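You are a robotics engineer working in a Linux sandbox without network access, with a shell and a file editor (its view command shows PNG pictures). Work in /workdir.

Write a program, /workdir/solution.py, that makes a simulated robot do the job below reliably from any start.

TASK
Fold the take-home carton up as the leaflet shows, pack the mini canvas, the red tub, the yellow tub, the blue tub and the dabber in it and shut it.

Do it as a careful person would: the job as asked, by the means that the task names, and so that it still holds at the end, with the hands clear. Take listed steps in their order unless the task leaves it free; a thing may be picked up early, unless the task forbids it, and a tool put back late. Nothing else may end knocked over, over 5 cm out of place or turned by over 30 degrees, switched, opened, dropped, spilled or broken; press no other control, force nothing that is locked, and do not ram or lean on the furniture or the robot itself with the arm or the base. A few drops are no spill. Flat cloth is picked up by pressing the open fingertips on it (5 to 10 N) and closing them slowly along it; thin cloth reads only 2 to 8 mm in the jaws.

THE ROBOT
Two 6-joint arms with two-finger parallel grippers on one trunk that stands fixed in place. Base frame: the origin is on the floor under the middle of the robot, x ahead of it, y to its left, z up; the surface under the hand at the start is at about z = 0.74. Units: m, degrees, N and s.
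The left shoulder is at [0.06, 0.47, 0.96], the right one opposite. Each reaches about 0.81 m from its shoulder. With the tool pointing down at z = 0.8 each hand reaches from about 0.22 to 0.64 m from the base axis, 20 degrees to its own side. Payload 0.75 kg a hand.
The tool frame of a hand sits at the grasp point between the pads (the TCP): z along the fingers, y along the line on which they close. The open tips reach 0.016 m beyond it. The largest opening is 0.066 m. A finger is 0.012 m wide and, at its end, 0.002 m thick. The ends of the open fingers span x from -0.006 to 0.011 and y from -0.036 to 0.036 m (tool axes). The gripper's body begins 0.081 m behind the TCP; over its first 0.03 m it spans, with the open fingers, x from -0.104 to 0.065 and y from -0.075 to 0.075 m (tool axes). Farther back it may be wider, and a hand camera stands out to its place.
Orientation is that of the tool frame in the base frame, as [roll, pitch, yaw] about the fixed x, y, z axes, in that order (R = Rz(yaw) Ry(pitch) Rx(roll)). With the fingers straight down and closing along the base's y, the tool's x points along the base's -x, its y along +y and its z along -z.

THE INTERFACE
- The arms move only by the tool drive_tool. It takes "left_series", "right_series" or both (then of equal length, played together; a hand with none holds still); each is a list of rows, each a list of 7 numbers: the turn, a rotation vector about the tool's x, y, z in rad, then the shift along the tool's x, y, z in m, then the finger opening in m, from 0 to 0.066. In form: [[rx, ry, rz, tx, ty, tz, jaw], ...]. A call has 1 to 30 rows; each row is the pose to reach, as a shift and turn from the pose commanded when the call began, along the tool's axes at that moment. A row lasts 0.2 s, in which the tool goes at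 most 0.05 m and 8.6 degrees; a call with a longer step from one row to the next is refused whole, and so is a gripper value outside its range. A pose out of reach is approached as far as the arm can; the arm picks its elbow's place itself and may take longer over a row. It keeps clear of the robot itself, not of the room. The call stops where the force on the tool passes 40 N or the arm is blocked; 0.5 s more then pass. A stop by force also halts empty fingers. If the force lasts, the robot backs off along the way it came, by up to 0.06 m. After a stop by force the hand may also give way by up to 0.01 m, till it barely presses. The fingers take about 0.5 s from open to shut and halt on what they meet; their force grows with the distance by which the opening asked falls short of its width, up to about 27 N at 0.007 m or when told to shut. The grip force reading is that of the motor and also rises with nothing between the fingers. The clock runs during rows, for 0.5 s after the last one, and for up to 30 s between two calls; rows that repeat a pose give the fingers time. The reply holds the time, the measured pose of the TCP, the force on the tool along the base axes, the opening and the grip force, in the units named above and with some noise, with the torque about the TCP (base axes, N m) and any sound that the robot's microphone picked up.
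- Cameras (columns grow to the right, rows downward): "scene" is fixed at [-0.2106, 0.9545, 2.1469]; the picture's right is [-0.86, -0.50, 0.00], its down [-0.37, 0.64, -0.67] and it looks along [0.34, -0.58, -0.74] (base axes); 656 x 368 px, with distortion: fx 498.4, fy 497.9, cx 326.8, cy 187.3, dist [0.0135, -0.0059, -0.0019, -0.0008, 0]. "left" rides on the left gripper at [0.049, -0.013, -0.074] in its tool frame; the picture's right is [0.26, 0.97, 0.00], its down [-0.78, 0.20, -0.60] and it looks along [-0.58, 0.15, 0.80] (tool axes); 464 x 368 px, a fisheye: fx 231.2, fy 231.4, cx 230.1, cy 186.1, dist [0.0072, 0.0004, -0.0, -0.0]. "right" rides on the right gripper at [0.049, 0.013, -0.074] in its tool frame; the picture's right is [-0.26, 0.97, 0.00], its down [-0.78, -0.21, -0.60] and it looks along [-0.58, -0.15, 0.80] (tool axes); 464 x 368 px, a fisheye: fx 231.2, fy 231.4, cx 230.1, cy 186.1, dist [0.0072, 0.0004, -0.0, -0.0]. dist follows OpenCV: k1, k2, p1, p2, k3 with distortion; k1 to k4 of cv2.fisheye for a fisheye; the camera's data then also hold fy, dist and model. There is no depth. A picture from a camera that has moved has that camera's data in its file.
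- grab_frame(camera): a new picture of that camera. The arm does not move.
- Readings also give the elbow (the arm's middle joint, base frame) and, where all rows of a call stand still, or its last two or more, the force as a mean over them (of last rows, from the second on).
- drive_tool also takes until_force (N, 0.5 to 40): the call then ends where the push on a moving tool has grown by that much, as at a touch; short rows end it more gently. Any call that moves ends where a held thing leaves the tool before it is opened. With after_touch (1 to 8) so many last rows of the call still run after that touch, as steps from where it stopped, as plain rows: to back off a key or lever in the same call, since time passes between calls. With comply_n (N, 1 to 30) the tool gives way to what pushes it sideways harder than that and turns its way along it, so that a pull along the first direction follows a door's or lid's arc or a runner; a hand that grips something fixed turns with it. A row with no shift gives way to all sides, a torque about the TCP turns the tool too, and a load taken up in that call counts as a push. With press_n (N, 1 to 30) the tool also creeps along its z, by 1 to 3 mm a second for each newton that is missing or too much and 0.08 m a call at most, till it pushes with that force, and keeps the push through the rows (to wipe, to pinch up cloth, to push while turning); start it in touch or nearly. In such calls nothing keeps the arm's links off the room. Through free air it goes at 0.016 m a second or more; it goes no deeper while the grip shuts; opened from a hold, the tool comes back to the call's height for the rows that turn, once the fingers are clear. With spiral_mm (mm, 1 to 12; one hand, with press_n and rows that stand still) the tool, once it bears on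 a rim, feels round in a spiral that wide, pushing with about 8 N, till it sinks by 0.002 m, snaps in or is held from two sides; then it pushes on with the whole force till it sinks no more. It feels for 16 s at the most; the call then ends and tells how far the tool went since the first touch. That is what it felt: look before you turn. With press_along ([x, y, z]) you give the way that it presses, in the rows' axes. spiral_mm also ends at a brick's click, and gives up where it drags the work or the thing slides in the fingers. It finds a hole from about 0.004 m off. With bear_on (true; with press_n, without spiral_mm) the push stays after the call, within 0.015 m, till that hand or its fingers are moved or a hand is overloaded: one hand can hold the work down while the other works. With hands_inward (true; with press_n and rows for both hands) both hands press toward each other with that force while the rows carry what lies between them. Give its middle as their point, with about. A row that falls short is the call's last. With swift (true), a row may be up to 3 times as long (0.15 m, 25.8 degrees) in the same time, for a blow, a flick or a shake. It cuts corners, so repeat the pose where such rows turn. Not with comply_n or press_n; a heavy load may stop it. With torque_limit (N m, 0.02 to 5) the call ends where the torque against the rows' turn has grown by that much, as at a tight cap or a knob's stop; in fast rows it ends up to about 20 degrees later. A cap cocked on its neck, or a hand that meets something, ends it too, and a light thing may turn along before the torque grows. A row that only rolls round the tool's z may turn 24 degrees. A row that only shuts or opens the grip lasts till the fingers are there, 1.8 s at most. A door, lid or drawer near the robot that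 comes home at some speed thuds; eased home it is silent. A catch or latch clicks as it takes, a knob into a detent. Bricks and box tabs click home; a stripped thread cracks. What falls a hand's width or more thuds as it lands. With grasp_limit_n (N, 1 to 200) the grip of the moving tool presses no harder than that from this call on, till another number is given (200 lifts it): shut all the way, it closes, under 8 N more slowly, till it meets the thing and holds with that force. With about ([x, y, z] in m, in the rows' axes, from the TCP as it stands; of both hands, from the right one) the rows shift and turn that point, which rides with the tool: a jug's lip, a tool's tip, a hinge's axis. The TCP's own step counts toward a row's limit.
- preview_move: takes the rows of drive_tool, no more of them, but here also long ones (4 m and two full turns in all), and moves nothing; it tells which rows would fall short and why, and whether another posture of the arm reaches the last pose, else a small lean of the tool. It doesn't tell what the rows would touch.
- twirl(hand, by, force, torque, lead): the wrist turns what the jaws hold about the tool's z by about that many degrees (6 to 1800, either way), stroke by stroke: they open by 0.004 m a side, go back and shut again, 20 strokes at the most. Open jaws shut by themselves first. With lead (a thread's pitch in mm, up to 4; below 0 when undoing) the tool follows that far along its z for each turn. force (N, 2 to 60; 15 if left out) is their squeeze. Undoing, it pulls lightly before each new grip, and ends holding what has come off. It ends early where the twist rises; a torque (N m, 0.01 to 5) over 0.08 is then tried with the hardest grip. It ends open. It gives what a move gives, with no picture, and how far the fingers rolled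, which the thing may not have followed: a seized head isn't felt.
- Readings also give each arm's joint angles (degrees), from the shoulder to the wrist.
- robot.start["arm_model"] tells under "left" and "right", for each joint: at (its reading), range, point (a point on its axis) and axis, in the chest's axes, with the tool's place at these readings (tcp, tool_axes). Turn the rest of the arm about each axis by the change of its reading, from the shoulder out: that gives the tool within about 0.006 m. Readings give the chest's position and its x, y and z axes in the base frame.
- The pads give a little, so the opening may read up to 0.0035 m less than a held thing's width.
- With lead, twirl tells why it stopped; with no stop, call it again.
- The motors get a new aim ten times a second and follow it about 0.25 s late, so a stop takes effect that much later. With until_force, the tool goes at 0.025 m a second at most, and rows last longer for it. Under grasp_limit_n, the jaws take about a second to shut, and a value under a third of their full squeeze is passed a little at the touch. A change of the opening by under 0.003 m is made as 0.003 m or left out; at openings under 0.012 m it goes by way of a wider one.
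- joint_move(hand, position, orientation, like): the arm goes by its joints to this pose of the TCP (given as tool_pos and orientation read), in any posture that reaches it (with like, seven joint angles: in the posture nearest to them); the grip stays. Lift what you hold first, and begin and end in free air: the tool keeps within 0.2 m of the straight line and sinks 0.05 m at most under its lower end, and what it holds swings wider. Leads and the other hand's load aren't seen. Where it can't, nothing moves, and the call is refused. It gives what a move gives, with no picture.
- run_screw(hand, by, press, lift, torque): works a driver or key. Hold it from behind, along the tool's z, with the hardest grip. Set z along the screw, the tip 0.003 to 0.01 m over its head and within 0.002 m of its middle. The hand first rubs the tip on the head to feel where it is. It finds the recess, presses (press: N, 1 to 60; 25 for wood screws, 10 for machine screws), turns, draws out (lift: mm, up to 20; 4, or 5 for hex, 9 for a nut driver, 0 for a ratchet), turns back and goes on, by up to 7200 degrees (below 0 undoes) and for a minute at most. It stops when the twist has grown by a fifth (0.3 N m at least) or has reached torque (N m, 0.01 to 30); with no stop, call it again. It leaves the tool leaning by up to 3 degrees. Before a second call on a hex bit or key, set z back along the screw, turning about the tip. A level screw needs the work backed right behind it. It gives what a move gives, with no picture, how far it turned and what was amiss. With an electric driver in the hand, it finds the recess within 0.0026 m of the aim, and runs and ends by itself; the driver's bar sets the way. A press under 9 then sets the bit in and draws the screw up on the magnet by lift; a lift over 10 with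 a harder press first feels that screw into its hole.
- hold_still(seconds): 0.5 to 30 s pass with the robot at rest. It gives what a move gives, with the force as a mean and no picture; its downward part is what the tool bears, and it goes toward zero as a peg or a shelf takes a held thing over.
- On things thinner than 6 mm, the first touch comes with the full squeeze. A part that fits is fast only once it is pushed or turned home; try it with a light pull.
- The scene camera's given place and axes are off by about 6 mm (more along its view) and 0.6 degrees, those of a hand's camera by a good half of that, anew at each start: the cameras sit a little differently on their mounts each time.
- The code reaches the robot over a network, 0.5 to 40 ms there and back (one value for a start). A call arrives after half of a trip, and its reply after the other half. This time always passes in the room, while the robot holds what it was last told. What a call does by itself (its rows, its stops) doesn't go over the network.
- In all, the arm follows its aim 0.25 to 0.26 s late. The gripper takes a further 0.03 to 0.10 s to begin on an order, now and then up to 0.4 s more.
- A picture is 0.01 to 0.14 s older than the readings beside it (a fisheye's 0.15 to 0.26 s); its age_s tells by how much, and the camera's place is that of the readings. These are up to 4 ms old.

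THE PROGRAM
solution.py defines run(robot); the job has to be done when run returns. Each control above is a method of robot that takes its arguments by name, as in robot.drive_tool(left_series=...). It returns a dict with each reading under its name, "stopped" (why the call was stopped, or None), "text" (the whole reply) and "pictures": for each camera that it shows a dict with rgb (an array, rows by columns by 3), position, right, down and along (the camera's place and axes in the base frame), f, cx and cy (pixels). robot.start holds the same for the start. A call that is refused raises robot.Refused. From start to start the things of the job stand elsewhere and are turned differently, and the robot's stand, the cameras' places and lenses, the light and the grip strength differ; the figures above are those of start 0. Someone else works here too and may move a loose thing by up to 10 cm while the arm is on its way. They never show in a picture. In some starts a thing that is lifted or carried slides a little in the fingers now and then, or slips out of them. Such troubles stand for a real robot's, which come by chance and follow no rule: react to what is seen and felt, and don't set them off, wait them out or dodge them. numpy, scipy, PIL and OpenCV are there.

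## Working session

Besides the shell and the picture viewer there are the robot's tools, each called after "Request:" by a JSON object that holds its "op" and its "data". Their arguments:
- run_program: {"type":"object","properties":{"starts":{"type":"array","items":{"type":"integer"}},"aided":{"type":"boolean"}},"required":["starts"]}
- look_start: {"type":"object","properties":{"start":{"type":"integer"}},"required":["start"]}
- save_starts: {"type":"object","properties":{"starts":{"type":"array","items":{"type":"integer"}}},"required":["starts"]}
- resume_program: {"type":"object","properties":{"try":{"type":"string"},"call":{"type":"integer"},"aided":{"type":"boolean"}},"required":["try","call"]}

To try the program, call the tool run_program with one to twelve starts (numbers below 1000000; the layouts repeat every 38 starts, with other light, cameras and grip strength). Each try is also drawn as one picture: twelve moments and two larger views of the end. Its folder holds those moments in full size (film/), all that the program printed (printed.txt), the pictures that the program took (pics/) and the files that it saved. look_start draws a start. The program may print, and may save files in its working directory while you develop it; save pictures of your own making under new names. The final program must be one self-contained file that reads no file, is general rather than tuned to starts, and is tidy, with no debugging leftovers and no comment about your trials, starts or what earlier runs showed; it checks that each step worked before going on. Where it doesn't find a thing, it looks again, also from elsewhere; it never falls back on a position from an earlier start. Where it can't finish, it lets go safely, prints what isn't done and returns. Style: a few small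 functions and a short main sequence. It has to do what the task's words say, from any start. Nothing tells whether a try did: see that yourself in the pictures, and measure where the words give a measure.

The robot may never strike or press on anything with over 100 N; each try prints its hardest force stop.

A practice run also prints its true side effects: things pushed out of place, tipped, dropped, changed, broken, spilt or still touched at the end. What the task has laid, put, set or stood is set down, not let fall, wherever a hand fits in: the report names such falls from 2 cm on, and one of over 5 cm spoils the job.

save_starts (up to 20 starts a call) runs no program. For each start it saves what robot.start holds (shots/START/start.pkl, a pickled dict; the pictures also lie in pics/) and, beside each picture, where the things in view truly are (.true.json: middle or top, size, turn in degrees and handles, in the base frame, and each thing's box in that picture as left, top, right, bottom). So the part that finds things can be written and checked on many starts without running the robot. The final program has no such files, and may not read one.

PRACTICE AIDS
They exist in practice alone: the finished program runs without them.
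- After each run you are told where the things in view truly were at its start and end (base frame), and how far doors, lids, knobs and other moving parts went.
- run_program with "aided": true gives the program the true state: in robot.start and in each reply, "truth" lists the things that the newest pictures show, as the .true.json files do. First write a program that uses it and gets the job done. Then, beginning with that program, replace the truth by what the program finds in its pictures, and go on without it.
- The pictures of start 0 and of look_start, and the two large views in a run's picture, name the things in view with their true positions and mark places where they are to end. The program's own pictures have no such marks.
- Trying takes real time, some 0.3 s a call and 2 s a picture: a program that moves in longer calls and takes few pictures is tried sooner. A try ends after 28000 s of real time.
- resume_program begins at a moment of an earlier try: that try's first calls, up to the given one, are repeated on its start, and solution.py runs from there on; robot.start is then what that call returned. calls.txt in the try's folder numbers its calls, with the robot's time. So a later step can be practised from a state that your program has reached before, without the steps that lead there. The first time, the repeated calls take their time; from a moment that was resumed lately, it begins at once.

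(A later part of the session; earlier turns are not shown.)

```bash
cd /workdir; grep -vE '^ *(see|bears|stance)' runs/034_start8/log.txt | cut -c1-200 | tail -42; grep -E '^#.*(over|pinch|jaw|up|pressed|rolled|touch) t' runs/032_start8/log.txt | tail -22 | cut -c1-170
```

```text
#461 pinch t=508.6 | l [87 59 23] e[-3 1 -2] F[-6 5 3] gap 11.0/0 | hold 25 | bearR=171 | [0.389, -0.083, 0.741] 1.0 0
#463 pinch t=509.6 | l [88 59 23] e[-2 1 -2] F[-9 8 3] gap 7.0/23 | hold 25 | | [0.389, -0.083, 0.741] 1.0 0
#465 back t=511.1 | l [79 111 62] e[-4 3 -3] F[1 0 -4] gap 52.0/0 | hold 26 | bearR=91 | [0.389, -0.083, 0.741] 1.0 0
#466 eared t=511.1 | l [79 112 63] e[-4 3 -3] F[1 0 -4] gap 52.0/0 | | [0.389, -0.083, 0.741] 1.0 0
== mark 467 bearR
#476 bearL t=522.0 | l [-80 69 19] e[-4 -2 -0] F[-2 10 2] gap 38.0/0 | hold 27 | bearL=140 | [0.382, -0.101, 0.741] 2.0 0
#478 pinch t=523.0 | l [-87 61 21] e[3 3 -2] F[-3 10 2] gap 18.5/0 | hold 27 | bearL=167 | [0.382, -0.101, 0.741] 2.0 0
#480 pinch t=524.0 | l [-88 60 21] e[2 3 -2] F[-1 6 4] gap 12.0/13 | hold 28 | bearL=172 | [0.382, -0.101, 0.742] 2.0 0
#482 back t=525.6 | l [-82 115 59] e[0 4 1] F[4 -9 -4] gap 51.0/0 | hold 25 | bearL=92 | [0.382, -0.101, 0.741] 2.0 0
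#483 eared t=525.6 | l [-82 115 59] e[0 4 1] F[4 -9 -4] gap 51.0/0 | | [0.382, -0.101, 0.741] 2.0 0
== mark 484 bearL
#493 grip t=537.0 | l [-89 188 20] e[-1 3 -2] F[-1 1 4] gap 2.0/19 | hold 25 | wingL=84 | [0.385, -0.097, 0.741] 2.0 0
#495 lid t=540.2 | l [-90 166 61] e[-1 -2 4] F[5 -11 -4] gap 2.5/10 | hold 24 | back=26 lid=4 | [0.386, -0.097, 0.741] 2.0 0
#497 t=542.0 | l [-99 148 105] e[-5 0 3] F[-0 1 -3] gap 30.5/0 | hold 24 | back=10 lid=-2 | [0.386, -0.097, 0.741] 2.0 0
#498 lifted t=542.0 | l [-98 148 105] e[-5 0 3] F[-0 1 -3] gap 30.5/0 | | [0.386, -0.097, 0.741] 2.0 0
#504 raise t=549.1 | l [-9 194 187] e[-3 3 -2] F[-8 5 -1] gap 0.0/26 | hold 22 | lid=11 | [0.389, -0.099, 0.741] 1.0 0
#506 raise t=551.3 | l [-2 112 69] e[3 -0 -2] F[1 0 3] gap 0.0/26 | hold 21 | back=77 lid=5 | [0.389, -0.098, 0.741] 1.0 0
#508 raise t=552.5 | l [-5 97 48] e[1 -3 12] F[-12 19 17] gap 0.0/26 | hold 19 | back=91 lid=0 bearL=106 bearR=106 | [0.389, -0.099, 0.741] 0.0 0
#510 t=556.1 | l [-19 331 207] e[-5 2 4] F[0 0 -6] gap 0.0/26 | hold 23 | bearL=92 bearR=91 | [0.389, -0.099, 0.741] 0.0 0
#511 raised t=556.1 | l [-19 331 207] e[-5 2 4] F[0 0 -6] gap 0.0/26 | | [0.389, -0.099, 0.741] 0.0 0
== mark 512 back
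#524 shut t=569.4 | l [-3 250 145] e[-3 1 0] F[-2 0 -6] gap 0.0/26 | hold 4 | back=46 | [0.389, -0.096, 0.741] 1.0 0
#526 shut t=571.3 | l [-3 135 195] e[-0 0 -3] F[-7 6 1] gap 0.0/25 | hold 5 | back=76 lid=5 | [0.39, -0.096, 0.742] 0.0 0
#528 shut t=573.1 | l [-3 85 130] e[-1 -1 -2] F[-7 8 2] gap 0.0/26 | hold 9 | back=90 lid=8 | [0.39, -0.096, 0.742] 0.0 0
#530 shut t=574.4 | l [4 49 111] e[3 3 -3] F[-5 9 2] gap 0.0/26 | hold 8 | lid=38 | [0.388, -0.096, 0.741] 1.0 0
#532 shut t=575.9 | l [4 29 87] e[4 3 -1] F[-6 8 3] gap 0.0/26 | hold 7 | lid=62 wingL=88 | [0.389, -0.096, 0.741] 1.0 0
#534 shut t=577.0 | l [3 25 74] e[3 3 -2] F[-6 8 3] gap 0.0/26 | hold 7 | lid=72 | [0.389, -0.096, 0.741] 1.0 0
#536 lower t=578.3 | l [3 23 69] e[3 2 -3] F[-7 10 4] gap 0.0/26 | hold 6 | lid=76 | [0.389, -0.096, 0.741] 1.0 0
== mark 536 over
#538 tuck t=580.2 | r [-2 -86 70] e[-0 0 -1] F[-5 -4 3] gap 0.0/8 | hold 10 | flap=102 | [0.389, -0.096, 0.741] 1.0 0
#540 tuck t=581.5 | r [-2 -86 61] e[-0 1 -2] F[-3 -2 4] gap 0.0/9 | hold 14 | lid=80 flap=107 | [0.389, -0.096, 0.741] 1.0 0
#542 tuck t=582.7 | r [-4 -110  69] e[-2 -1 0] F[6 2 -6] gap 0.0/9 | hold 11 | flap=95 | [0.389, -0.096, 0.741] 1.0 0
#544 press t=584.4 | r [0 -80 94] e[-1 -2 -3] F[-6 -4 1] gap 0.0/9 | hold 12 | lid=92 flap=91 | [0.387, -0.095, 0.741] 1.0 0
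#546 press t=585.4 | r [-3 -79 46] e[-3 -2 -6] F[1 -1 6] gap 0.0/9 | hold 11 | | [0.387, -0.096, 0.741] 1.0 0
#548 press t=586.3 | r [-2 -79 45] e[-3 -1 -6] F[-2 -2 15] gap 0.0/8 | hold 10 | | [0.387, -0.096, 0.741] 1.0 0
#550 press t=587.1 | r [-2 -78 45] e[-3 -1 -6] F[-1 -2 22] gap 0.0/9 | hold 10 | | [0.387, -0.096, 0.741] 1.0 0
== mark 550 pressed
#552 left off t=589.0 | l [2 155 128] e[0 -2 5] F[7 -6 -2] gap 0.0/25 | | [0.387, -0.096, 0.741] 1.0 0
#554 right off t=590.7 | r [-1 -128 114] e[-2 0 2] F[6 3 -4] gap 0.0/9 | back=51 lid=55 bearL=88 bearR=89 | [0.385, -0.098, 0.741] 1.0 0
== mark 554 shut
#559 end t=595.6 | l [-55 430 176] e[-4 1 3] F[5 -3 -0] gap 0.0/26 | | [0.385, -0.098, 0.741] 1.0 0
== mark 559 end
#68 over t=68.9 | r [65 -63 26] e[7 -5 5] F[9 1 4] gap 0.0/26 | sideR=136 fearR=-3 bearR=-3 | [0.411, -0.107, 0.741] -1.0 0
#137 over t=146.4 | r [-66 -55 23] e[-7 0 1] F[-13 -6 11] gap 0.0/27 | sideL=139 fearL=-9 | [0.407, -0.098, 0.741] 4.0 0
#235 over t=264.6 | r [-3 -187  38] e[2 -13 -6] F[7 -4 -5] gap 0.0/23 | hold 22 | front=21 top=6 inner=5 | [0.419, -0.103, 0.741] 3.0 0
#237 over t=265.8 | r [-8 -119  75] e[-3 7 -1] F[-6 -3 2] gap 0.0/24 | hold 25 | front=66 top=19 inner=9 fearR=86 | [0.419, -0.103, 0.741] 3.0 0
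#239 over t=266.8 | r [-10 -105  55] e[-5 9 -3] F[-5 -2 6] gap 44.0/1 | hold 24 | front=90 fearL=91 fearR=90 | [0.419, -0.103, 0.741] 3.0 0
#241 over t=268.3 | r [-4 -93 58] e[1 -2 -3] F[-1 -6 4] gap 43.2/0 | hold 24 | front=92 top=24 inner=12 fearL=100 fearR=106 | [0.419, -0.103, 0.741] 3.0 0
#243 over t=270.0 | r [-3 -87 56] e[2 -4 2] F[-0 -3 -1] gap 44.0/1 | hold 24 | top=38 inner=16 fearL=103 fearR=110 | [0.419, -0.103, 0.741] 3.0 0
#245 over t=271.3 | r [-3 -86 50] e[2 0 1] F[-2 -0 2] gap 32.0/5 | hold 25 | front=87 top=69 sideL=85 fearL=94 fearR=93 | [0.419, -0.103, 0.741] 3.0 0
#247 over t=273.2 | r [-7 -83 33] e[-2 -1 -4] F[-6 -4 8] gap 31.5/1 | hold 24 | top=98 inner=30 sideL=90 fearL=90 fearR=90 | [0.419, -0.104, 0.741] 3.0 0
#249 over t=274.7 | r [-7 -83  8] e[-2 -1 -6] F[-8 -5 6] gap 29.3/2 | hold 24 | front=89 inner=58 | [0.419, -0.104, 0.741] 3.0 0
#251 over t=275.7 | r [-6 -82  7] e[-1 -1 3] F[-7 -5 7] gap 29.7/4 | hold 24 | | [0.419, -0.104, 0.741] 3.0 0
#253 pinch t=277.0 | r [-7 -84  5] e[-1 5 1] F[4 4 -0] gap 25.5/9 | hold 24 | inner=62 | [0.42, -0.104, 0.741] 3.0 0
#267 up t=286.1 | r [-6 -94 84] e[-0 -2 -0] F[1 -0 -5] gap 39.8/0 | hold 24 | | [0.42, -0.104, 0.741] 3.0 0
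#272 touch t=288.7 | r [-6 -88 54] e[-1 4 0] F[-3 -2 10] gap 0.0/26 | hold 23 | inner=98 | [0.42, -0.104, 0.741] 3.0 0
#275 pressed t=290.2 | r [-6 -88 49] e[-1 5 -3] F[3 2 29] gap 0.0/26 | top=95 inner=84 | [0.42, -0.104, 0.741] 3.0 0
#278 rolled t=291.4 | r [-3 -96 87] e[-1 1 -3] F[0 1 -4] gap 0.0/26 | | [0.42, -0.104, 0.741] 3.0 0
```

```bash
cd /workdir && ls && ls dev && wc -l dev/*.py | tail -60 && cat b.sh r.sh f.sh
```

```text
__pycache__
b.sh
dev
f.sh
pics
r.sh
runs
scratch
shots
sim
solution.py
start0
act1.py
act10.py
act11.py
act2.py
act3.py
act4.py
act5.py
act6.py
act7.py
act8.py
act9.py
cam0.py
core0.py
e1.py
e2.py
e3.py
e4.py
e5.py
e6.py
e7.py
e8.py
e9.py
eye1.py
f1.py
f2.py
f3.py
f4.py
f5.py
f6.py
f7.py
f8.py
g1.py
g2.py
g3.py
g4.py
g5.py
g6.py
geo1.py
h1.py
h2.py
i0.py
i1.py
i2.py
i3.py
j1.py
k1.py
k2.py
kin0.py
lab0.py
lab1.py
m1.py
model0.py
p1.py
p2.py
p3.py
p4.py
rig1.py
rig2.py
track0.py
track1.py
view0.py
   411 dev/act11.py
   219 dev/act2.py
   213 dev/act3.py
   240 dev/act4.py
   335 dev/act5.py
   331 dev/act6.py
   359 dev/act7.py
   378 dev/act8.py
   389 dev/act9.py
    32 dev/cam0.py
    66 dev/core0.py
    24 dev/e1.py
    21 dev/e2.py
    15 dev/e3.py
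    23 dev/e4.py
    18 dev/e5.py
    26 dev/e6.py
    21 dev/e7.py
    26 dev/e8.py
    24 dev/e9.py
    72 dev/eye1.py
     9 dev/f1.py
     2 dev/f2.py
     5 dev/f3.py
     6 dev/f4.py
     6 dev/f5.py
     4 dev/f6.py
    35 dev/f7.py
     4 dev/f8.py
    29 dev/g1.py
    54 dev/g2.py
    22 dev/g3.py
    52 dev/g4.py
    25 dev/g5.py
    40 dev/g6.py
    20 dev/geo1.py
    36 dev/h1.py
    36 dev/h2.py
     2 dev/i0.py
    12 dev/i1.py
     4 dev/i2.py
     5 dev/i3.py
    66 dev/j1.py
     8 dev/k1.py
    14 dev/k2.py
    25 dev/kin0.py
   127 dev/lab0.py
    92 dev/lab1.py
    21 dev/m1.py
    50 dev/model0.py
    43 dev/p1.py
    36 dev/p2.py
    36 dev/p3.py
    58 dev/p4.py
   145 dev/rig1.py
   147 dev/rig2.py
   141 dev/track0.py
   142 dev/track1.py
    14 dev/view0.py
  5381 total
#!/bin/bash
cd /workdir/dev; cat geo1.py cam0.py model0.py kin0.py track0.py rig2.py lab1.py "$@" > ../solution.py; echo 'OPT={}' >> ../solution.py; python3 -m py_compile ../solution.py
#!/bin/bash
# r.sh try call files...
T=$1; N=$2; shift 2; /workdir/b.sh "$@"
python3 - <<PY
import pickle,glob
S=pickle.load(open(sorted(glob.glob('/workdir/runs/$T*'))[0]+'/states.pkl','rb'))
open('/workdir/solution.py','a').write('\nRESUME=($N,%r)\n'%S[$N])
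PY
#!/bin/bash
grep -v -e '^ see' -e '^  *[lr]:' -e '^ *$' -e ' lay t' -e 'back t' "$@" | cut -c1-165
```

```bash
cd /workdir && cat dev/geo1.py dev/cam0.py dev/model0.py dev/kin0.py
```

```text
import itertools
import time
import cv2
import numpy as np
from scipy.spatial import ConvexHull
from scipy.spatial.transform import Rotation as Rot

HANDS = ('left', 'right')
def unit(v):
    v = np.asarray(v, float); return v / np.linalg.norm(v)
def rot(axis, deg): return cv2.Rodrigues(unit(axis) * np.radians(deg))[0]
def pose(R, p):
    T = np.eye(4); T[:3, :3] = R; T[:3, 3] = p; return T
def inv(T): return pose(T[:3, :3].T, -T[:3, :3].T @ T[:3, 3])
def apply(T, p): return np.asarray(p) @ T[:3, :3].T + T[:3, 3]
def aim(z, y):
    z = unit(z); y = unit(np.asarray(y, float) - z * np.dot(y, z)); return np.column_stack([np.cross(y, z), y, z])
def turn_between(A, B): return Rot.from_matrix(B[:3, :3] @ A[:3, :3].T).as_rotvec()
def sind(a): return np.sin(np.radians(a))
def cosd(a): return np.cos(np.radians(a))
class Cam:
    """A picture with its lens and its place (camera to base)."""
    def __init__(s, pic):
        s.rgb = pic['rgb']; s.fish = pic.get('model') == 'fisheye'
        s.f = np.array([pic['f'], pic.get('fy', pic['f'])]); s.c = np.array([pic['cx'], pic['cy']])
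        s.k = np.zeros(5); d = np.asarray(pic.get('dist', []), float); s.k[:len(d)] = d
        R = np.column_stack([pic['right'], pic['down'], pic['along']])
        s.T = pose(Rot.from_matrix(R).as_matrix(), pic['position'])
    def lens(s, q):
        q = np.asarray(q, float); k = s.k
        if s.fish:
            r = np.hypot(q[..., 0], q[..., 1]) + 1e-12; t = np.arctan2(r, q[..., 2]); t2 = t * t
            xy = q[..., :2] * (t * (1 + t2 * (k[0] + t2 * (k[1] + t2 * (k[2] + t2 * k[3])))) / r)[..., None]
        else:
            z = np.maximum(q[..., 2], 1e-3); x, y = q[..., 0] / z, q[..., 1] / z; r2 = np.minimum(x * x + y * y, 3)
            g = 1 + r2 * (k[0] + r2 * (k[1] + r2 * k[4]))
            xy = np.stack([x * g + 2 * k[2] * x * y + k[3] * (r2 + 2 * x * x), y * g + k[2] * (r2 + 2 * y * y) + 2 * k[3] * x * y], -1)
        return xy * s.f + s.c
    def project(s, p, T=None):
        return s.lens(apply(inv(s.T if T is None else T), p))
    def ray(s, uv):
        xy = (np.asarray(uv, float) - s.c) / s.f; g = xy.copy()
        for _ in range(8):
            if s.fish:
                t = np.linalg.norm(g, axis=-1, keepdims=True) + 1e-12
                q = np.concatenate([g / t * np.sin(t), np.cos(t)], -1)
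            else: q = np.concatenate([g, np.ones_like(g[..., :1])], -1)
            g = g + xy - (s.lens(q) - s.c) / s.f
        return q / np.linalg.norm(q, axis=-1, keepdims=True)
    def on_plane(s, uv, z, T=None):
        T = s.T if T is None else T; d = s.ray(uv) @ T[:3, :3].T
        return T[:3, 3] + d * ((z - T[2, 3]) / d[..., 2])[..., None]
from scipy import ndimage
from scipy.spatial import ConvexHull
TABLE_Z = 0.74
CARD = 0.0028
def _mirror(half): return half + [(-u, v) for u, v in half[::-1]]
def _blank():
    """name: (parent, point on the crease, crease axis, outline), in mm on the flat blank."""
    P = {'base': (None, (0, 0), (1, 0), _mirror([(91.5, -96.5), (91.5, 96.5)])),
         'front': ('base', (0, -96.5), (-1, 0), _mirror([(93.6, -144.7), (93.6, -96.5)])),
         'top': ('front', (0, -144.7), (-1, 0), _mirror([(89.7, -151.5), (90, -144.7)])),
         'inner': ('top', (0, -151.5), (-1, 0), _mirror([(32.5, -196.1), (35, -199), (66, -199), (68.5, -196.1), (86.6, -196.1), (89.7, -151.5)])),
         'back': ('base', (0, 96.5), (1, 0), _mirror([(92, 96.5), (92, 144.5)])),
         'lid': ('back', (0, 144.5), (1, 0), _mirror([(86.7, 144.5), (86.7, 327.7)])),
         'flap': ('lid', (0, 327.7), (1, 0), _mirror([(81.5, 327.7), (69.5, 366.4)]))}
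    for n, s in (('L', -1), ('R', 1)):
        f = lambda pts: [(s * u, v) for u, v in pts][::s]
        P['side' + n] = ('base', (s * 91.5, 0), (0, -s), f([(91.5, -93.3), (140, -93.3), (140, 93.3), (91.5, 93.3)]))
        P['fear' + n] = ('side' + n, (0, -93.3), (-1, 0), f([(95.3, -152), (128, -152), (138.1, -133), (138.1, -93.3), (95.3, -93.3)]))
        P['bear' + n] = ('side' + n, (0, 93.3), (1, 0), f([(95.3, 93.3), (138.1, 93.3), (138.1, 128), (128, 147.1), (95.3, 147.1)]))
        P['wing' + n] = ('lid', (s * 86.7, 0), (0, -s), f([(86.7, 149.2), (97, 152.4), (107, 160.6), (117, 173.6), (127.3, 193), (127.3, 304.5), (86.7, 320.2)]))
    return {n: (p, np.array([*h, 0]) / 1000 + [0, 0, CARD / 2], np.array([*a, 0.]), np.array(o) / 1000) for n, (p, h, a, o) in P.items()}
PANELS = _blank()
SLOTS = [np.array([(s * 33, -92.1), (s * 69.5, -92.1), (s * 69.5, -87.3), (s * 33, -87.3)][::s]) / 1000 for s in (-1, 1)]

def fold(angles):
    """Each panel's place in the carton's frame at these crease angles."""
    F = {'base': np.eye(4)}
    for n, (parent, h, axis, _) in PANELS.items():
        if parent:
            R = rot(axis, angles.get(n, 0.)); F[n] = F[parent] @ pose(R, h - R @ h)
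    return F

def inside(poly, q):
    a, b = poly, np.roll(poly, -1, 0); x, y = q[:, :1], q[:, 1:2]
    cross = ((a[:, 1] > y) != (b[:, 1] > y)) & (x < (b[:, 0] - a[:, 0]) * (y - a[:, 1]) / (b[:, 1] - a[:, 1] + 1e-12) + a[:, 0])
    return cross.sum(1) % 2 == 1

def rim_points(step=0.004):
    """Points on the blank's cut outline: panel, place, outward normal."""
    out = []
    for n, (_, _, _, o) in PANELS.items():
        for a, b in zip(o, np.roll(o, -1, 0)):
            L = np.linalg.norm(b - a); d = (b - a) / L; k = int(L / step)
            for t in (np.arange(k) + .5) / max(k, 1):
                out.append((n, a + (b - a) * t, np.array([d[1], -d[0]])))
    names, p, nrm = (np.array(x) for x in zip(*out))
    gap = np.ones(len(p))
    for off in (0.006, 0.001):
        for _, _, _, o in PANELS.values(): gap[inside(o, p + off * nrm)] = off
    return names, p, nrm, gap
SHOULDER = {'left': np.array([0.06, 0.47, 0.96]), 'right': np.array([0.06, -0.47, 0.96])}
UPPER, KINK, FORE, HAND = np.hypot(0.3, 0.06), np.degrees(np.arctan(0.2)), 0.3, 0.1997
X, Y, Z = np.eye(3)
TOOL = np.array([[0, 0, 1], [0, 1, 0], [-1, 0, 0.]])
def joints_of(h, reading):
    q = np.delete(np.array(reading[h + '_joint angles'], float), 2)
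    return q * ([-1, 1, 1, -1, 1, -1] if h == 'left' else 1)
def chain(h, q):
    """Tool pose, and each joint's point and axis."""
    R0 = rot(Z, q[0]); s = SHOULDER[h]
    e = s + R0 @ rot(Y, q[1] + KINK) @ Z * UPPER
    R2 = R0 @ rot(Y, q[1] + q[2] - 90); w = e + R2[:, 0] * FORE
    R3 = R2 @ rot(X, q[3]); R5 = R3 @ rot(Y, q[4]) @ rot(X, q[5])
    return pose(R5 @ TOOL, w + R5[:, 0] * HAND), np.array([s, s, e, w, w, w]), np.array([Z, R0[:, 1], R0[:, 1], R2[:, 0], R3[:, 1], R5[:, 0]])
def solve(h, T, like=None):
    d = T[:3, 3] - HAND * T[:3, 2] - SHOULDER[h]; L = np.linalg.norm(d)
    q0 = np.degrees(np.arctan2(d[1], d[0]))
    bend = np.degrees(np.arccos(np.clip((L * L - UPPER ** 2 - FORE ** 2) / (2 * UPPER * FORE), -1, 1)))
    lean = np.degrees(np.arctan2(np.hypot(d[0], d[1]), d[2]) - np.arctan2(FORE * np.sin(np.radians(bend)), UPPER + FORE * np.cos(np.radians(bend))))
    q1, q2 = lean - KINK, bend + KINK
    M = (rot(Z, q0) @ rot(Y, q1 + q2 - 90)).T @ T[:3, :3] @ TOOL.T
    q4 = np.degrees(np.arccos(np.clip(M[0, 0], -1, 1))); q3 = np.degrees(np.arctan2(M[1, 0], -M[2, 0])); q5 = np.degrees(np.arctan2(M[0, 1], M[0, 2]))
    q = np.array([q0, q1, q2, q3, q4, q5])
    if like is not None and like[4] < 0: q[3:] = (q3 + 360) % 360 - 180, -q4, (q5 + 360) % 360 - 180
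    return q, L
```

```bash
cd /workdir && cat dev/view0.py dev/track1.py dev/eye1.py
```

```text
FINGER = np.array([(-1.2, 0, 16), (8.6, 0, 16), (8.6, 2.2, 16), (21, 18, -28), (28, 27, -50), (19, 28, -52), (16, 26, -76), (19, 8, -89), (-27, 0, -60)]) / 1000

class View(Cam):
    """A hand camera's picture with the arm's readings; blind marks the fingers and whatever is too dark to judge."""
    def __init__(s, pic, hand, read, q, gap, mount):
        super().__init__(pic); s.hand, s.read, s.q, s.mount = hand, read, q, mount
        s.fingers = np.zeros(s.rgb.shape[:2], np.uint8); cv2.circle(s.fingers, tuple(map(int, s.c)), 550, 1, 640)
        for side in (-1, 1):
            cv2.fillConvexPoly(s.fingers, cv2.convexHull(s.project((FINGER + Y * gap / 2) * [1, side, 1], mount).astype(np.int32)), 1)
        light = np.percentile(s.rgb[s.fingers == 0][:, 0], 85)
        dark = cv2.morphologyEx((s.rgb.max(2) < 0.33 * light).astype(np.uint8), cv2.MORPH_OPEN, np.ones((6, 6)))
        s.blind = cv2.dilate(dark | s.fingers, np.ones((7, 7))).astype(np.float32)
        s.log = np.log(s.rgb.astype(np.float32) + 8)
        s.shade = np.log(s.rgb[..., 0] + np.float32(0.25 * light)); s.warmth = s.log[..., 0] - s.log[..., 1]
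NAMES = list(PANELS)
HINGES = NAMES[1:]
def _lineage(n): return [] if n == 'base' else _lineage(PANELS[n][0]) + [n]
MOVED_BY = np.array([[j in _lineage(n) for j in HINGES] for n in NAMES])
def _edges(step=0.005):
    """Points along the panels' borders: panel, place, outward normal, and the panel creased on there (or -1)."""
    out = []
    for i, n in enumerate(NAMES):
        for o in [PANELS[n][3]] + ([s[::-1] for s in SLOTS] if n == 'base' else []):
            for a, b in zip(o, np.roll(o, -1, 0)):
                L = np.linalg.norm(b - a); m = np.array([(b - a)[1], -(b - a)[0]]) / L; k = round(L / step)
                for t in (np.arange(k) + .5) / max(k, 1):
                    p = a + (b - a) * t
                    near = [j for j, c in enumerate(NAMES) if j != i and inside(PANELS[c][3], (p + 0.0005 * m)[None])[0]]
                    if not near or near[0] > i:
                        out += [(i, (*p, z), (*m, 0), near[0] if near else -1) for z in (0, CARD)]
    return [np.array(c) for c in zip(*out)]
E_PANEL, E_POINT, E_OUT, E_CREASE = _edges()
def _hull(o):
    v = o[ConvexHull(o).vertices]; d = np.roll(v, -1, 0) - v; m = np.c_[d[:, 1], -d[:, 0]] / np.linalg.norm(d, axis=1)[:, None]
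    return m, (m * v).sum(1)
HULLS = [_hull(PANELS[n][3]) for n in NAMES]

def panel_hits(F, eye, points):
    """For each panel, where the line of sight to each point meets it (1 is at the point), or inf."""
    out = np.full((len(NAMES), len(points)), np.inf)
    for i, (m, c) in enumerate(HULLS):
        I = inv(F[i]); e = apply(I, eye); d = apply(I, points) - e
        for z in (0.0003, CARD - 0.0003):
            t = (z - e[2]) / np.where(abs(d[:, 2]) < 1e-9, 1e-9, d[:, 2])
            ok = (((e[:2] + d[:, :2] * t[:, None]) @ m.T - c).max(1) < -0.0003) & (t > 0)
            out[i] = np.minimum(out[i], np.where(ok, t, np.inf))
    return out

def turned(T, w, d):
    return pose(Rot.from_rotvec(w).as_matrix() @ T[:3, :3], T[:3, 3] + d)

class Belief:
    """A Kalman filter over the carton's pose, its crease angles and the errors of both arms."""
    CARTON, ANGLES, ARM = slice(0, 6), slice(6, 20), {'left': slice(20, 29), 'right': slice(29, 38)}
    def __init__(s, C):
        s.C0 = C; s.x = np.zeros(38)
        arm = [*np.radians([.5, .6, .8, 2, 2, 2]), .002, .002, .002]
        s.P = np.diag(np.array([.002, .002, .05, .015, .015, .0002] + [.003] * 14 + arm * 2) ** 2)
    def copy(s):
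        new = Belief(s.C0); new.x, new.P = s.x.copy(), s.P.copy(); return new
    def carton(s, x=None):
        x = s.x if x is None else x; return turned(s.C0, x[:3], x[3:6])
    def angles(s): return dict(zip(HINGES, np.degrees(s.x[s.ANGLES])))
    def frames(s, x=None):
        x = s.x if x is None else x; F = fold(dict(zip(HINGES, np.degrees(x[s.ANGLES])))); C = s.carton(x)
        return np.array([C @ F[n] for n in NAMES])
    def reset(s, i, value, sd):
        s.x[i] = value; s.P[i, :] = s.P[:, i] = 0; s.P[i, i] = sd ** 2
    def expect(s, name, deg, sd): s.reset(6 + HINGES.index(name), np.radians(deg), np.radians(sd))
    def guessing(s, angles, sd=6):
        new = s.copy()
        for name, deg in angles.items(): new.expect(name, deg, sd)
        return new
    def loosen(s, part, sd): s.P[part, part] += np.diag(np.square(sd))
    def shaken(s, shift, turn, tilt=0.):
        """The carton may have slid, turned and tipped by about this much (m, degrees)."""
        s.C0 = s.carton(); s.x[:6] = 0
        s.loosen(s.CARTON, [*np.radians([tilt, tilt, turn]), shift, shift, np.radians(tilt) * .08])
    def level(s):
        C = s.carton(); s.C0 = pose(rot(Z, np.degrees(np.arctan2(C[1, 0], C[0, 0]))), [*C[:2, 3], TABLE_Z]); s.x[:6] = 0
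        for i, sd in ((0, .002), (1, .002), (5, .0002)): s.reset(i, 0, sd)
    @staticmethod
    def arm_jacobian(h, q):
        T, P, A = chain(h, q)
        return np.block([[A.T, np.zeros((3, 3))], [np.cross(A, T[:3, 3] - P).T, np.eye(3)]])
    def true_tool(s, h, T, q, x=None, sign=1):
        e = sign * s.arm_jacobian(h, q) @ (s.x if x is None else x)[s.ARM[h]]; return turned(T, e[:3], e[3:])

    def sight(s, view, x):
        """The edges in view: pixel, normal, kind (face, far side of a cut, fold, flat crease), the normal shift's derivative by the state, and weight."""
        F = s.frames(x); tool = s.true_tool(view.hand, view.read, view.q, x); eye = tool @ view.mount
        R = F[E_PANEL, :3, :3]; top = E_POINT[:, 2] > 0; crease = E_CREASE >= 0
        bend = np.where(crease, x[5 + E_CREASE], 0)
        local = E_POINT - E_OUT * (top * np.tan(np.clip(bend, 0, 2.1) / 2) * CARD / 2)[:, None]
        p = np.einsum('nij,nj->ni', R, local) + F[E_PANEL, :3, 3]; m = np.einsum('nij,nj->ni', R, E_OUT)
        up = R[:, :, 2] * np.where(top, 1, -1)[:, None]; v = eye[:3, 3] - p; far = np.linalg.norm(v, axis=1)
        face, cut = (up * v).sum(1) / far > 0.05, (m * v).sum(1) / far > 0.05
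        uv = view.project(p, eye); H, W = view.rgb.shape[:2]
        k = np.flatnonzero((face | cut & ~crease) & (uv > 3).all(1) & (uv < [W - 4, H - 4]).all(1) & (p[:, 2] > TABLE_Z - .02))
        k = k[view.fingers[uv[k, 1].astype(int), uv[k, 0].astype(int)] == 0]
        hits = panel_hits(F, eye[:3, 3], p[k]); col = np.arange(len(k))
        hits[E_PANEL[k], col] = np.inf; hits[np.where(crease[k], E_CREASE[k], E_PANEL[k]), col] = np.inf
        first = hits.min(0); keep = first > 1 - 0.0005 / far[k]; k = k[keep]; backed = np.isfinite(first[keep])
        p, uv, face, cut, crease = p[k], uv[k], face[k], cut[k], crease[k]
        D = np.stack([(view.project(p + 1e-4 * e, eye) - uv) / 1e-4 for e in np.eye(3)], -1)
        t = np.einsum('nij,nj->ni', D, np.cross(up[k], m[k])); size = np.linalg.norm(t, axis=1); t /= size[:, None]
        n = np.c_[t[:, 1], -t[:, 0]]; g = np.einsum('ni,nij->nj', n, D)
        flip = np.sign((g * np.where(face[:, None], m[k], up[k])).sum(1))[:, None]; n, g = n * flip, g * flip
        kind = np.where(crease, np.where(abs(bend[k]) < .45, 3, 2), np.where(face, np.where(cut | ~backed, 0, 2), 1))
        band = np.where(cut, abs((g * up[k]).sum(1)) * CARD, 0)
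        J = np.zeros((len(k), 38)); J[:, :3] = np.cross(p - F[0, :3, 3], g); J[:, 3:6] = g
        for j, name in enumerate(HINGES):
            J[:, 6 + j] = MOVED_BY[E_PANEL[k], j] * (np.cross(p - apply(F[j + 1], PANELS[name][1]), g) @ (F[j + 1, :3, :3] @ PANELS[name][2]))
        J[:, s.ARM[view.hand]] = -np.c_[np.cross(p - tool[:3, 3], g), g] @ s.arm_jacobian(view.hand, view.q)
        weight = np.clip(size * 0.005 / 4, 0, 1) * np.where((kind == 1) & (band < 2.5), 0, 1) * np.array([1, .5, .5, .25])[kind]
        return [a[weight > 0] for a in (uv, n, kind, ~backed & (kind != 3) & (~cut | crease), J, weight)]

    @staticmethod
    def profiles(view, uv, n, kind, outline, reach):
        """How strongly the picture shows each edge at each shift along its normal."""
        d = np.arange(-reach - 2, reach + 2.1, 0.5 if reach < 8 else 1.); step = round(1 / (d[1] - d[0])); a = 2 * step
        def sample(img, side, border=0):
            w = (uv[:, None] + n[:, None] * d[None, :, None] + side * n[:, None, ::-1] * [1, -1]).astype(np.float32)
            return cv2.remap(img, w[..., 0], w[..., 1], cv2.INTER_LINEAR, borderValue=border)
        def across(img, blur):
            img = cv2.GaussianBlur(img, (0, 0), blur + reach / 25); return sum(sample(img, side) for side in (-2, 0, 2)) / 3
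        fall = lambda g: g[:, step:-3 * step] - g[:, 3 * step:-step]
        g = across(view.shade, 0.6); drop = fall(g)
        e = np.choose(kind[:, None], [drop, -drop, 1.5 * abs(drop), 3 * (np.minimum(g[:, :-2 * a], g[:, 2 * a:]) - g[:, a:-a])])
        e = np.maximum(e, outline[:, None] * np.maximum(OPT.get('rev', .4) * abs(drop), OPT.get('chr', 2) * (fall(across(view.warmth, 1.2)) - 0.012)))
        hidden = sample(view.blind, 0, 1)[:, a:-a] > 0
        return d[a:-a], np.where(hidden, 0, e), hidden[:, hidden.shape[1] // 2]

    def fitted(s, view):
        """A copy that is fitted to the picture, with the share of its edges that were found and a score to compare guesses by."""
        new = s.copy(); new.share, new.score = 0., -np.inf; info = np.linalg.inv(s.P)
        for keep in (1, .6, .35, .2, .12, .07, .04, 0, 0):
            uv, n, kind, outline, J, weight = s.sight(view, new.x)
            if len(uv) < 15: return new
            sd = np.clip(keep * np.sqrt(((J @ s.P) * J).sum(1)), 0, 20) + 0.8
            d, e, hidden = s.profiles(view, uv, n, kind, outline, int(min(40, 2.5 * np.percentile(sd, 90))))
            lo, hi = np.roll(e, 1, 1), np.roll(e, -1, 1); peak = (e >= lo) & (e > hi); peak[:, [0, -1]] = False
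            like = peak * np.clip((e - 0.012) / 0.08, 0, 1) * (1 + e); weight = weight * ~hidden
            at = d + (d[1] - d[0]) * np.clip((hi - lo) / (2 * (2 * e - lo - hi) + 1e-6), -.5, .5)
            dx = np.zeros(38)
            for _ in range(4):
                w = like * np.exp(-0.5 * ((at - (J @ dx)[:, None]) / sd[:, None]) ** 2)
                total = w.sum(1); r = (w * at).sum(1) / (total + 1e-9)
                w = weight * total / (total + 0.15) / (2 * sd) ** 2
                A = J.T @ (J * w[:, None]) + info
                dx = np.linalg.solve(A, J.T @ (w * r) - info @ (new.x - s.x))
            new.x += dx
        found = weight @ (total > 0.15); P = np.linalg.inv(A); new.P = (P + P.T) / 2
        new.share = found / (weight.sum() + 5); new.score = found - 0.7 * (weight.sum() - found) - 0.5 * (new.x - s.x) @ info @ (new.x - s.x)
        new.debug = (uv, n, kind, hidden, total, r); new.seen = weight.sum() #dev
        return new
# Colours by how much redder (a), yellower (b) and brighter (v) than the table they are, in logarithms.
COLOURS = dict(table=lambda a, b, v: (abs(a) < .035) & (abs(b) < .08) & (v < .3),
               card=lambda a, b, v: ((a > .04) | (v > .3)) & (a < .18) & (abs(b) < .16),
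               board=lambda a, b, v: (a > .2) & (a < .55) & (b > .08) & (b < .65),
               wood=lambda a, b, v: (a > .2) & (a < .55) & (b > .15) & (b < .65) & (v > -.36),
               dark=lambda a, b, v: (a < .2) & (abs(b) < .25) & (v < -.45),
               red=lambda a, b, v: a > .62,
               yellow=lambda a, b, v: (a > 0) & (a < .5) & (b > .7),
               blue=lambda a, b, v: (a < .12) & (b < -.33),
               sky=lambda a, b, v: (a < .06) & (b < -.09) & (b > -.42) & (v > -.2),
               grass=lambda a, b, v: (a < .17) & (b > .35))

def prism(outline, low, high): return np.array([(x, y, z) for x, y in outline for z in (low, high)]) / 1000
def block(x0, x1, y0, y1, low, high): return prism(itertools.product((x0, x1), (y0, y1)), low, high)
TUB = prism([(18 * cosd(a), 18 * sind(a)) for a in range(0, 360, 30)], 0, 20)
SHAPES = {'mini canvas': [('sky', block(-35, 35, 4, 25, 16, 16)), ('grass', block(-35, 35, -25, 2, 16, 16))],
          'red tub': [('red', TUB)], 'yellow tub': [('yellow', TUB)], 'blue tub': [('blue', TUB)],
          'dabber': [('wood', block(-45, 24, -7.5, 7.5, 8.5, 8.5)), ('dark', block(26, 45, -8, 8, 8.5, 8.5))],
          'board': [('board', block(-120, 120, -45, 45, 0, 6))]}

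def carton_shape(angles):
    return [('card', apply(F, prism(PANELS[n][3] * 1000, 0, CARD * 1000))) for n, F in fold(angles).items()]

def table_tint(views):
    """The table's colour in one camera: the greener of the plain greys ahead."""
    ahead = np.array(list(itertools.product(np.arange(.36, .75, .006), np.arange(-.6, .6, .006), [TABLE_Z]))); found = []
    for view in views:
        uv = view.project(ahead); uv = uv[np.linalg.norm(uv - view.c, axis=1) < 175].astype(int)
        c = cv2.blur(view.log, (3, 3))[uv[:, 1], uv[:, 0]]; c = c[(c.min(1) > 4.2) & (np.ptp(c, axis=1) < .4)]; green = c[:, 1] - c[:, 0]
        found.append(c[green > np.percentile(green, 60)])
    c = np.vstack(found); return np.median(c - c.mean(1, keepdims=True), 0)

def evidence(view, colour):
    """For each pixel 1 where it has this colour, -1 where it has another and 0 where that can't be told."""
    c = cv2.GaussianBlur(view.log, (0, 0), 0.8) - view.tint; a, b, v = c[..., 0] - c[..., 1], c[..., 1] - c[..., 2], c.mean(2)
    table = COLOURS['table'](a, b, 0) & (view.blind == 0) & (view.rgb.max(2) < 240); v = v - np.median(v[table] if table.sum() > 2000 else v[view.blind == 0] - .3)
    unknown = view.fingers > 0 if colour == 'dark' else (view.fingers > 0) | COLOURS['dark'](a, b, v + .25)
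    return np.where(unknown, 0, 2. * COLOURS[colour](a, b, v) - 1).astype(np.float32)

def plan_view(view, picture, centre, cells, size):
    """A picture as it falls on the level plane through centre; rows run along x."""
    k = np.arange(-cells, cells + 1) * size
    uv = view.project(centre + np.stack(np.broadcast_arrays(k[:, None], k, 0.), -1)).astype(np.float32)
    return cv2.remap(picture, uv[..., 0], uv[..., 1], cv2.INTER_LINEAR)

def find(views, shape, near, reach, yaws, size):
    """Where on the level of near a shape's coloured outlines match these views best: (score up to 1, pose)."""
    points = np.vstack([p for _, p in shape]); centre = near + Z * np.median(points[:, 2]); colours = {c for c, _ in shape}
    half = int((np.linalg.norm(points[:, :2], axis=1).max() + .6 * np.ptp(points[:, 2])) / size) + 8; cells = int(reach / size); best = -1, None
    maps = [{c: plan_view(view, evidence(view, c), centre, cells + half, size) for c in colours} for view in views]
    for yaw in yaws:
        R = rot(Z, yaw); sums = {c: 0 for c in colours}
        for view, planes in zip(views, maps):
            eye = view.T[:3, 3]; masks = {c: np.zeros((2 * half + 1,) * 2, np.float32) for c in colours}
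            for c, p in shape:
                rays = p @ R.T + near - eye; cast = (eye - centre + rays * (centre[2] - eye[2]) / np.minimum(rays[:, 2:], -.02)) / size + half
                cv2.fillConvexPoly(masks[c], cv2.convexHull((cast[:, 1::-1] * 16).astype(np.int32)), 1, shift=4)
            whole = np.max(list(masks.values()), 0); around = cv2.dilate(whole, np.ones((11, 11))) - whole
            for c, mask in masks.items():
                sums[c] += np.array([cv2.matchTemplate(plane, k / k.sum(), cv2.TM_CCORR) for k in (mask, around) for plane in (np.maximum(planes[c], 0), abs(planes[c]))])
        each = [hit / (seen + .15) - (spilt + .05) / (seen_around + .1) for hit, seen, spilt, seen_around in sums.values()]; score = (np.mean(each, 0) + np.min(each, 0)) / 2
        i, j = np.unravel_index(score.argmax(), score.shape)
        if score[i, j] > best[0]: best = score[i, j], pose(R, near + size * np.array([i - cells, j - cells, 0]))
    return best

def yaw_of(T): return np.degrees(np.arctan2(T[1, 0], T[0, 0]))

def table_edge(views):
    """How far ahead the table begins."""
    centre = np.array([.3, 0, TABLE_Z]); rows = sum(plan_view(view, evidence(view, 'table'), centre, 125, .004) for view in views).sum(1)
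    step = np.convolve(rows, [1] * 6 + [-1] * 6, 'same')[90:150]
    return centre[0] + (step.argmax() + 90 - 125.5) * .004
```

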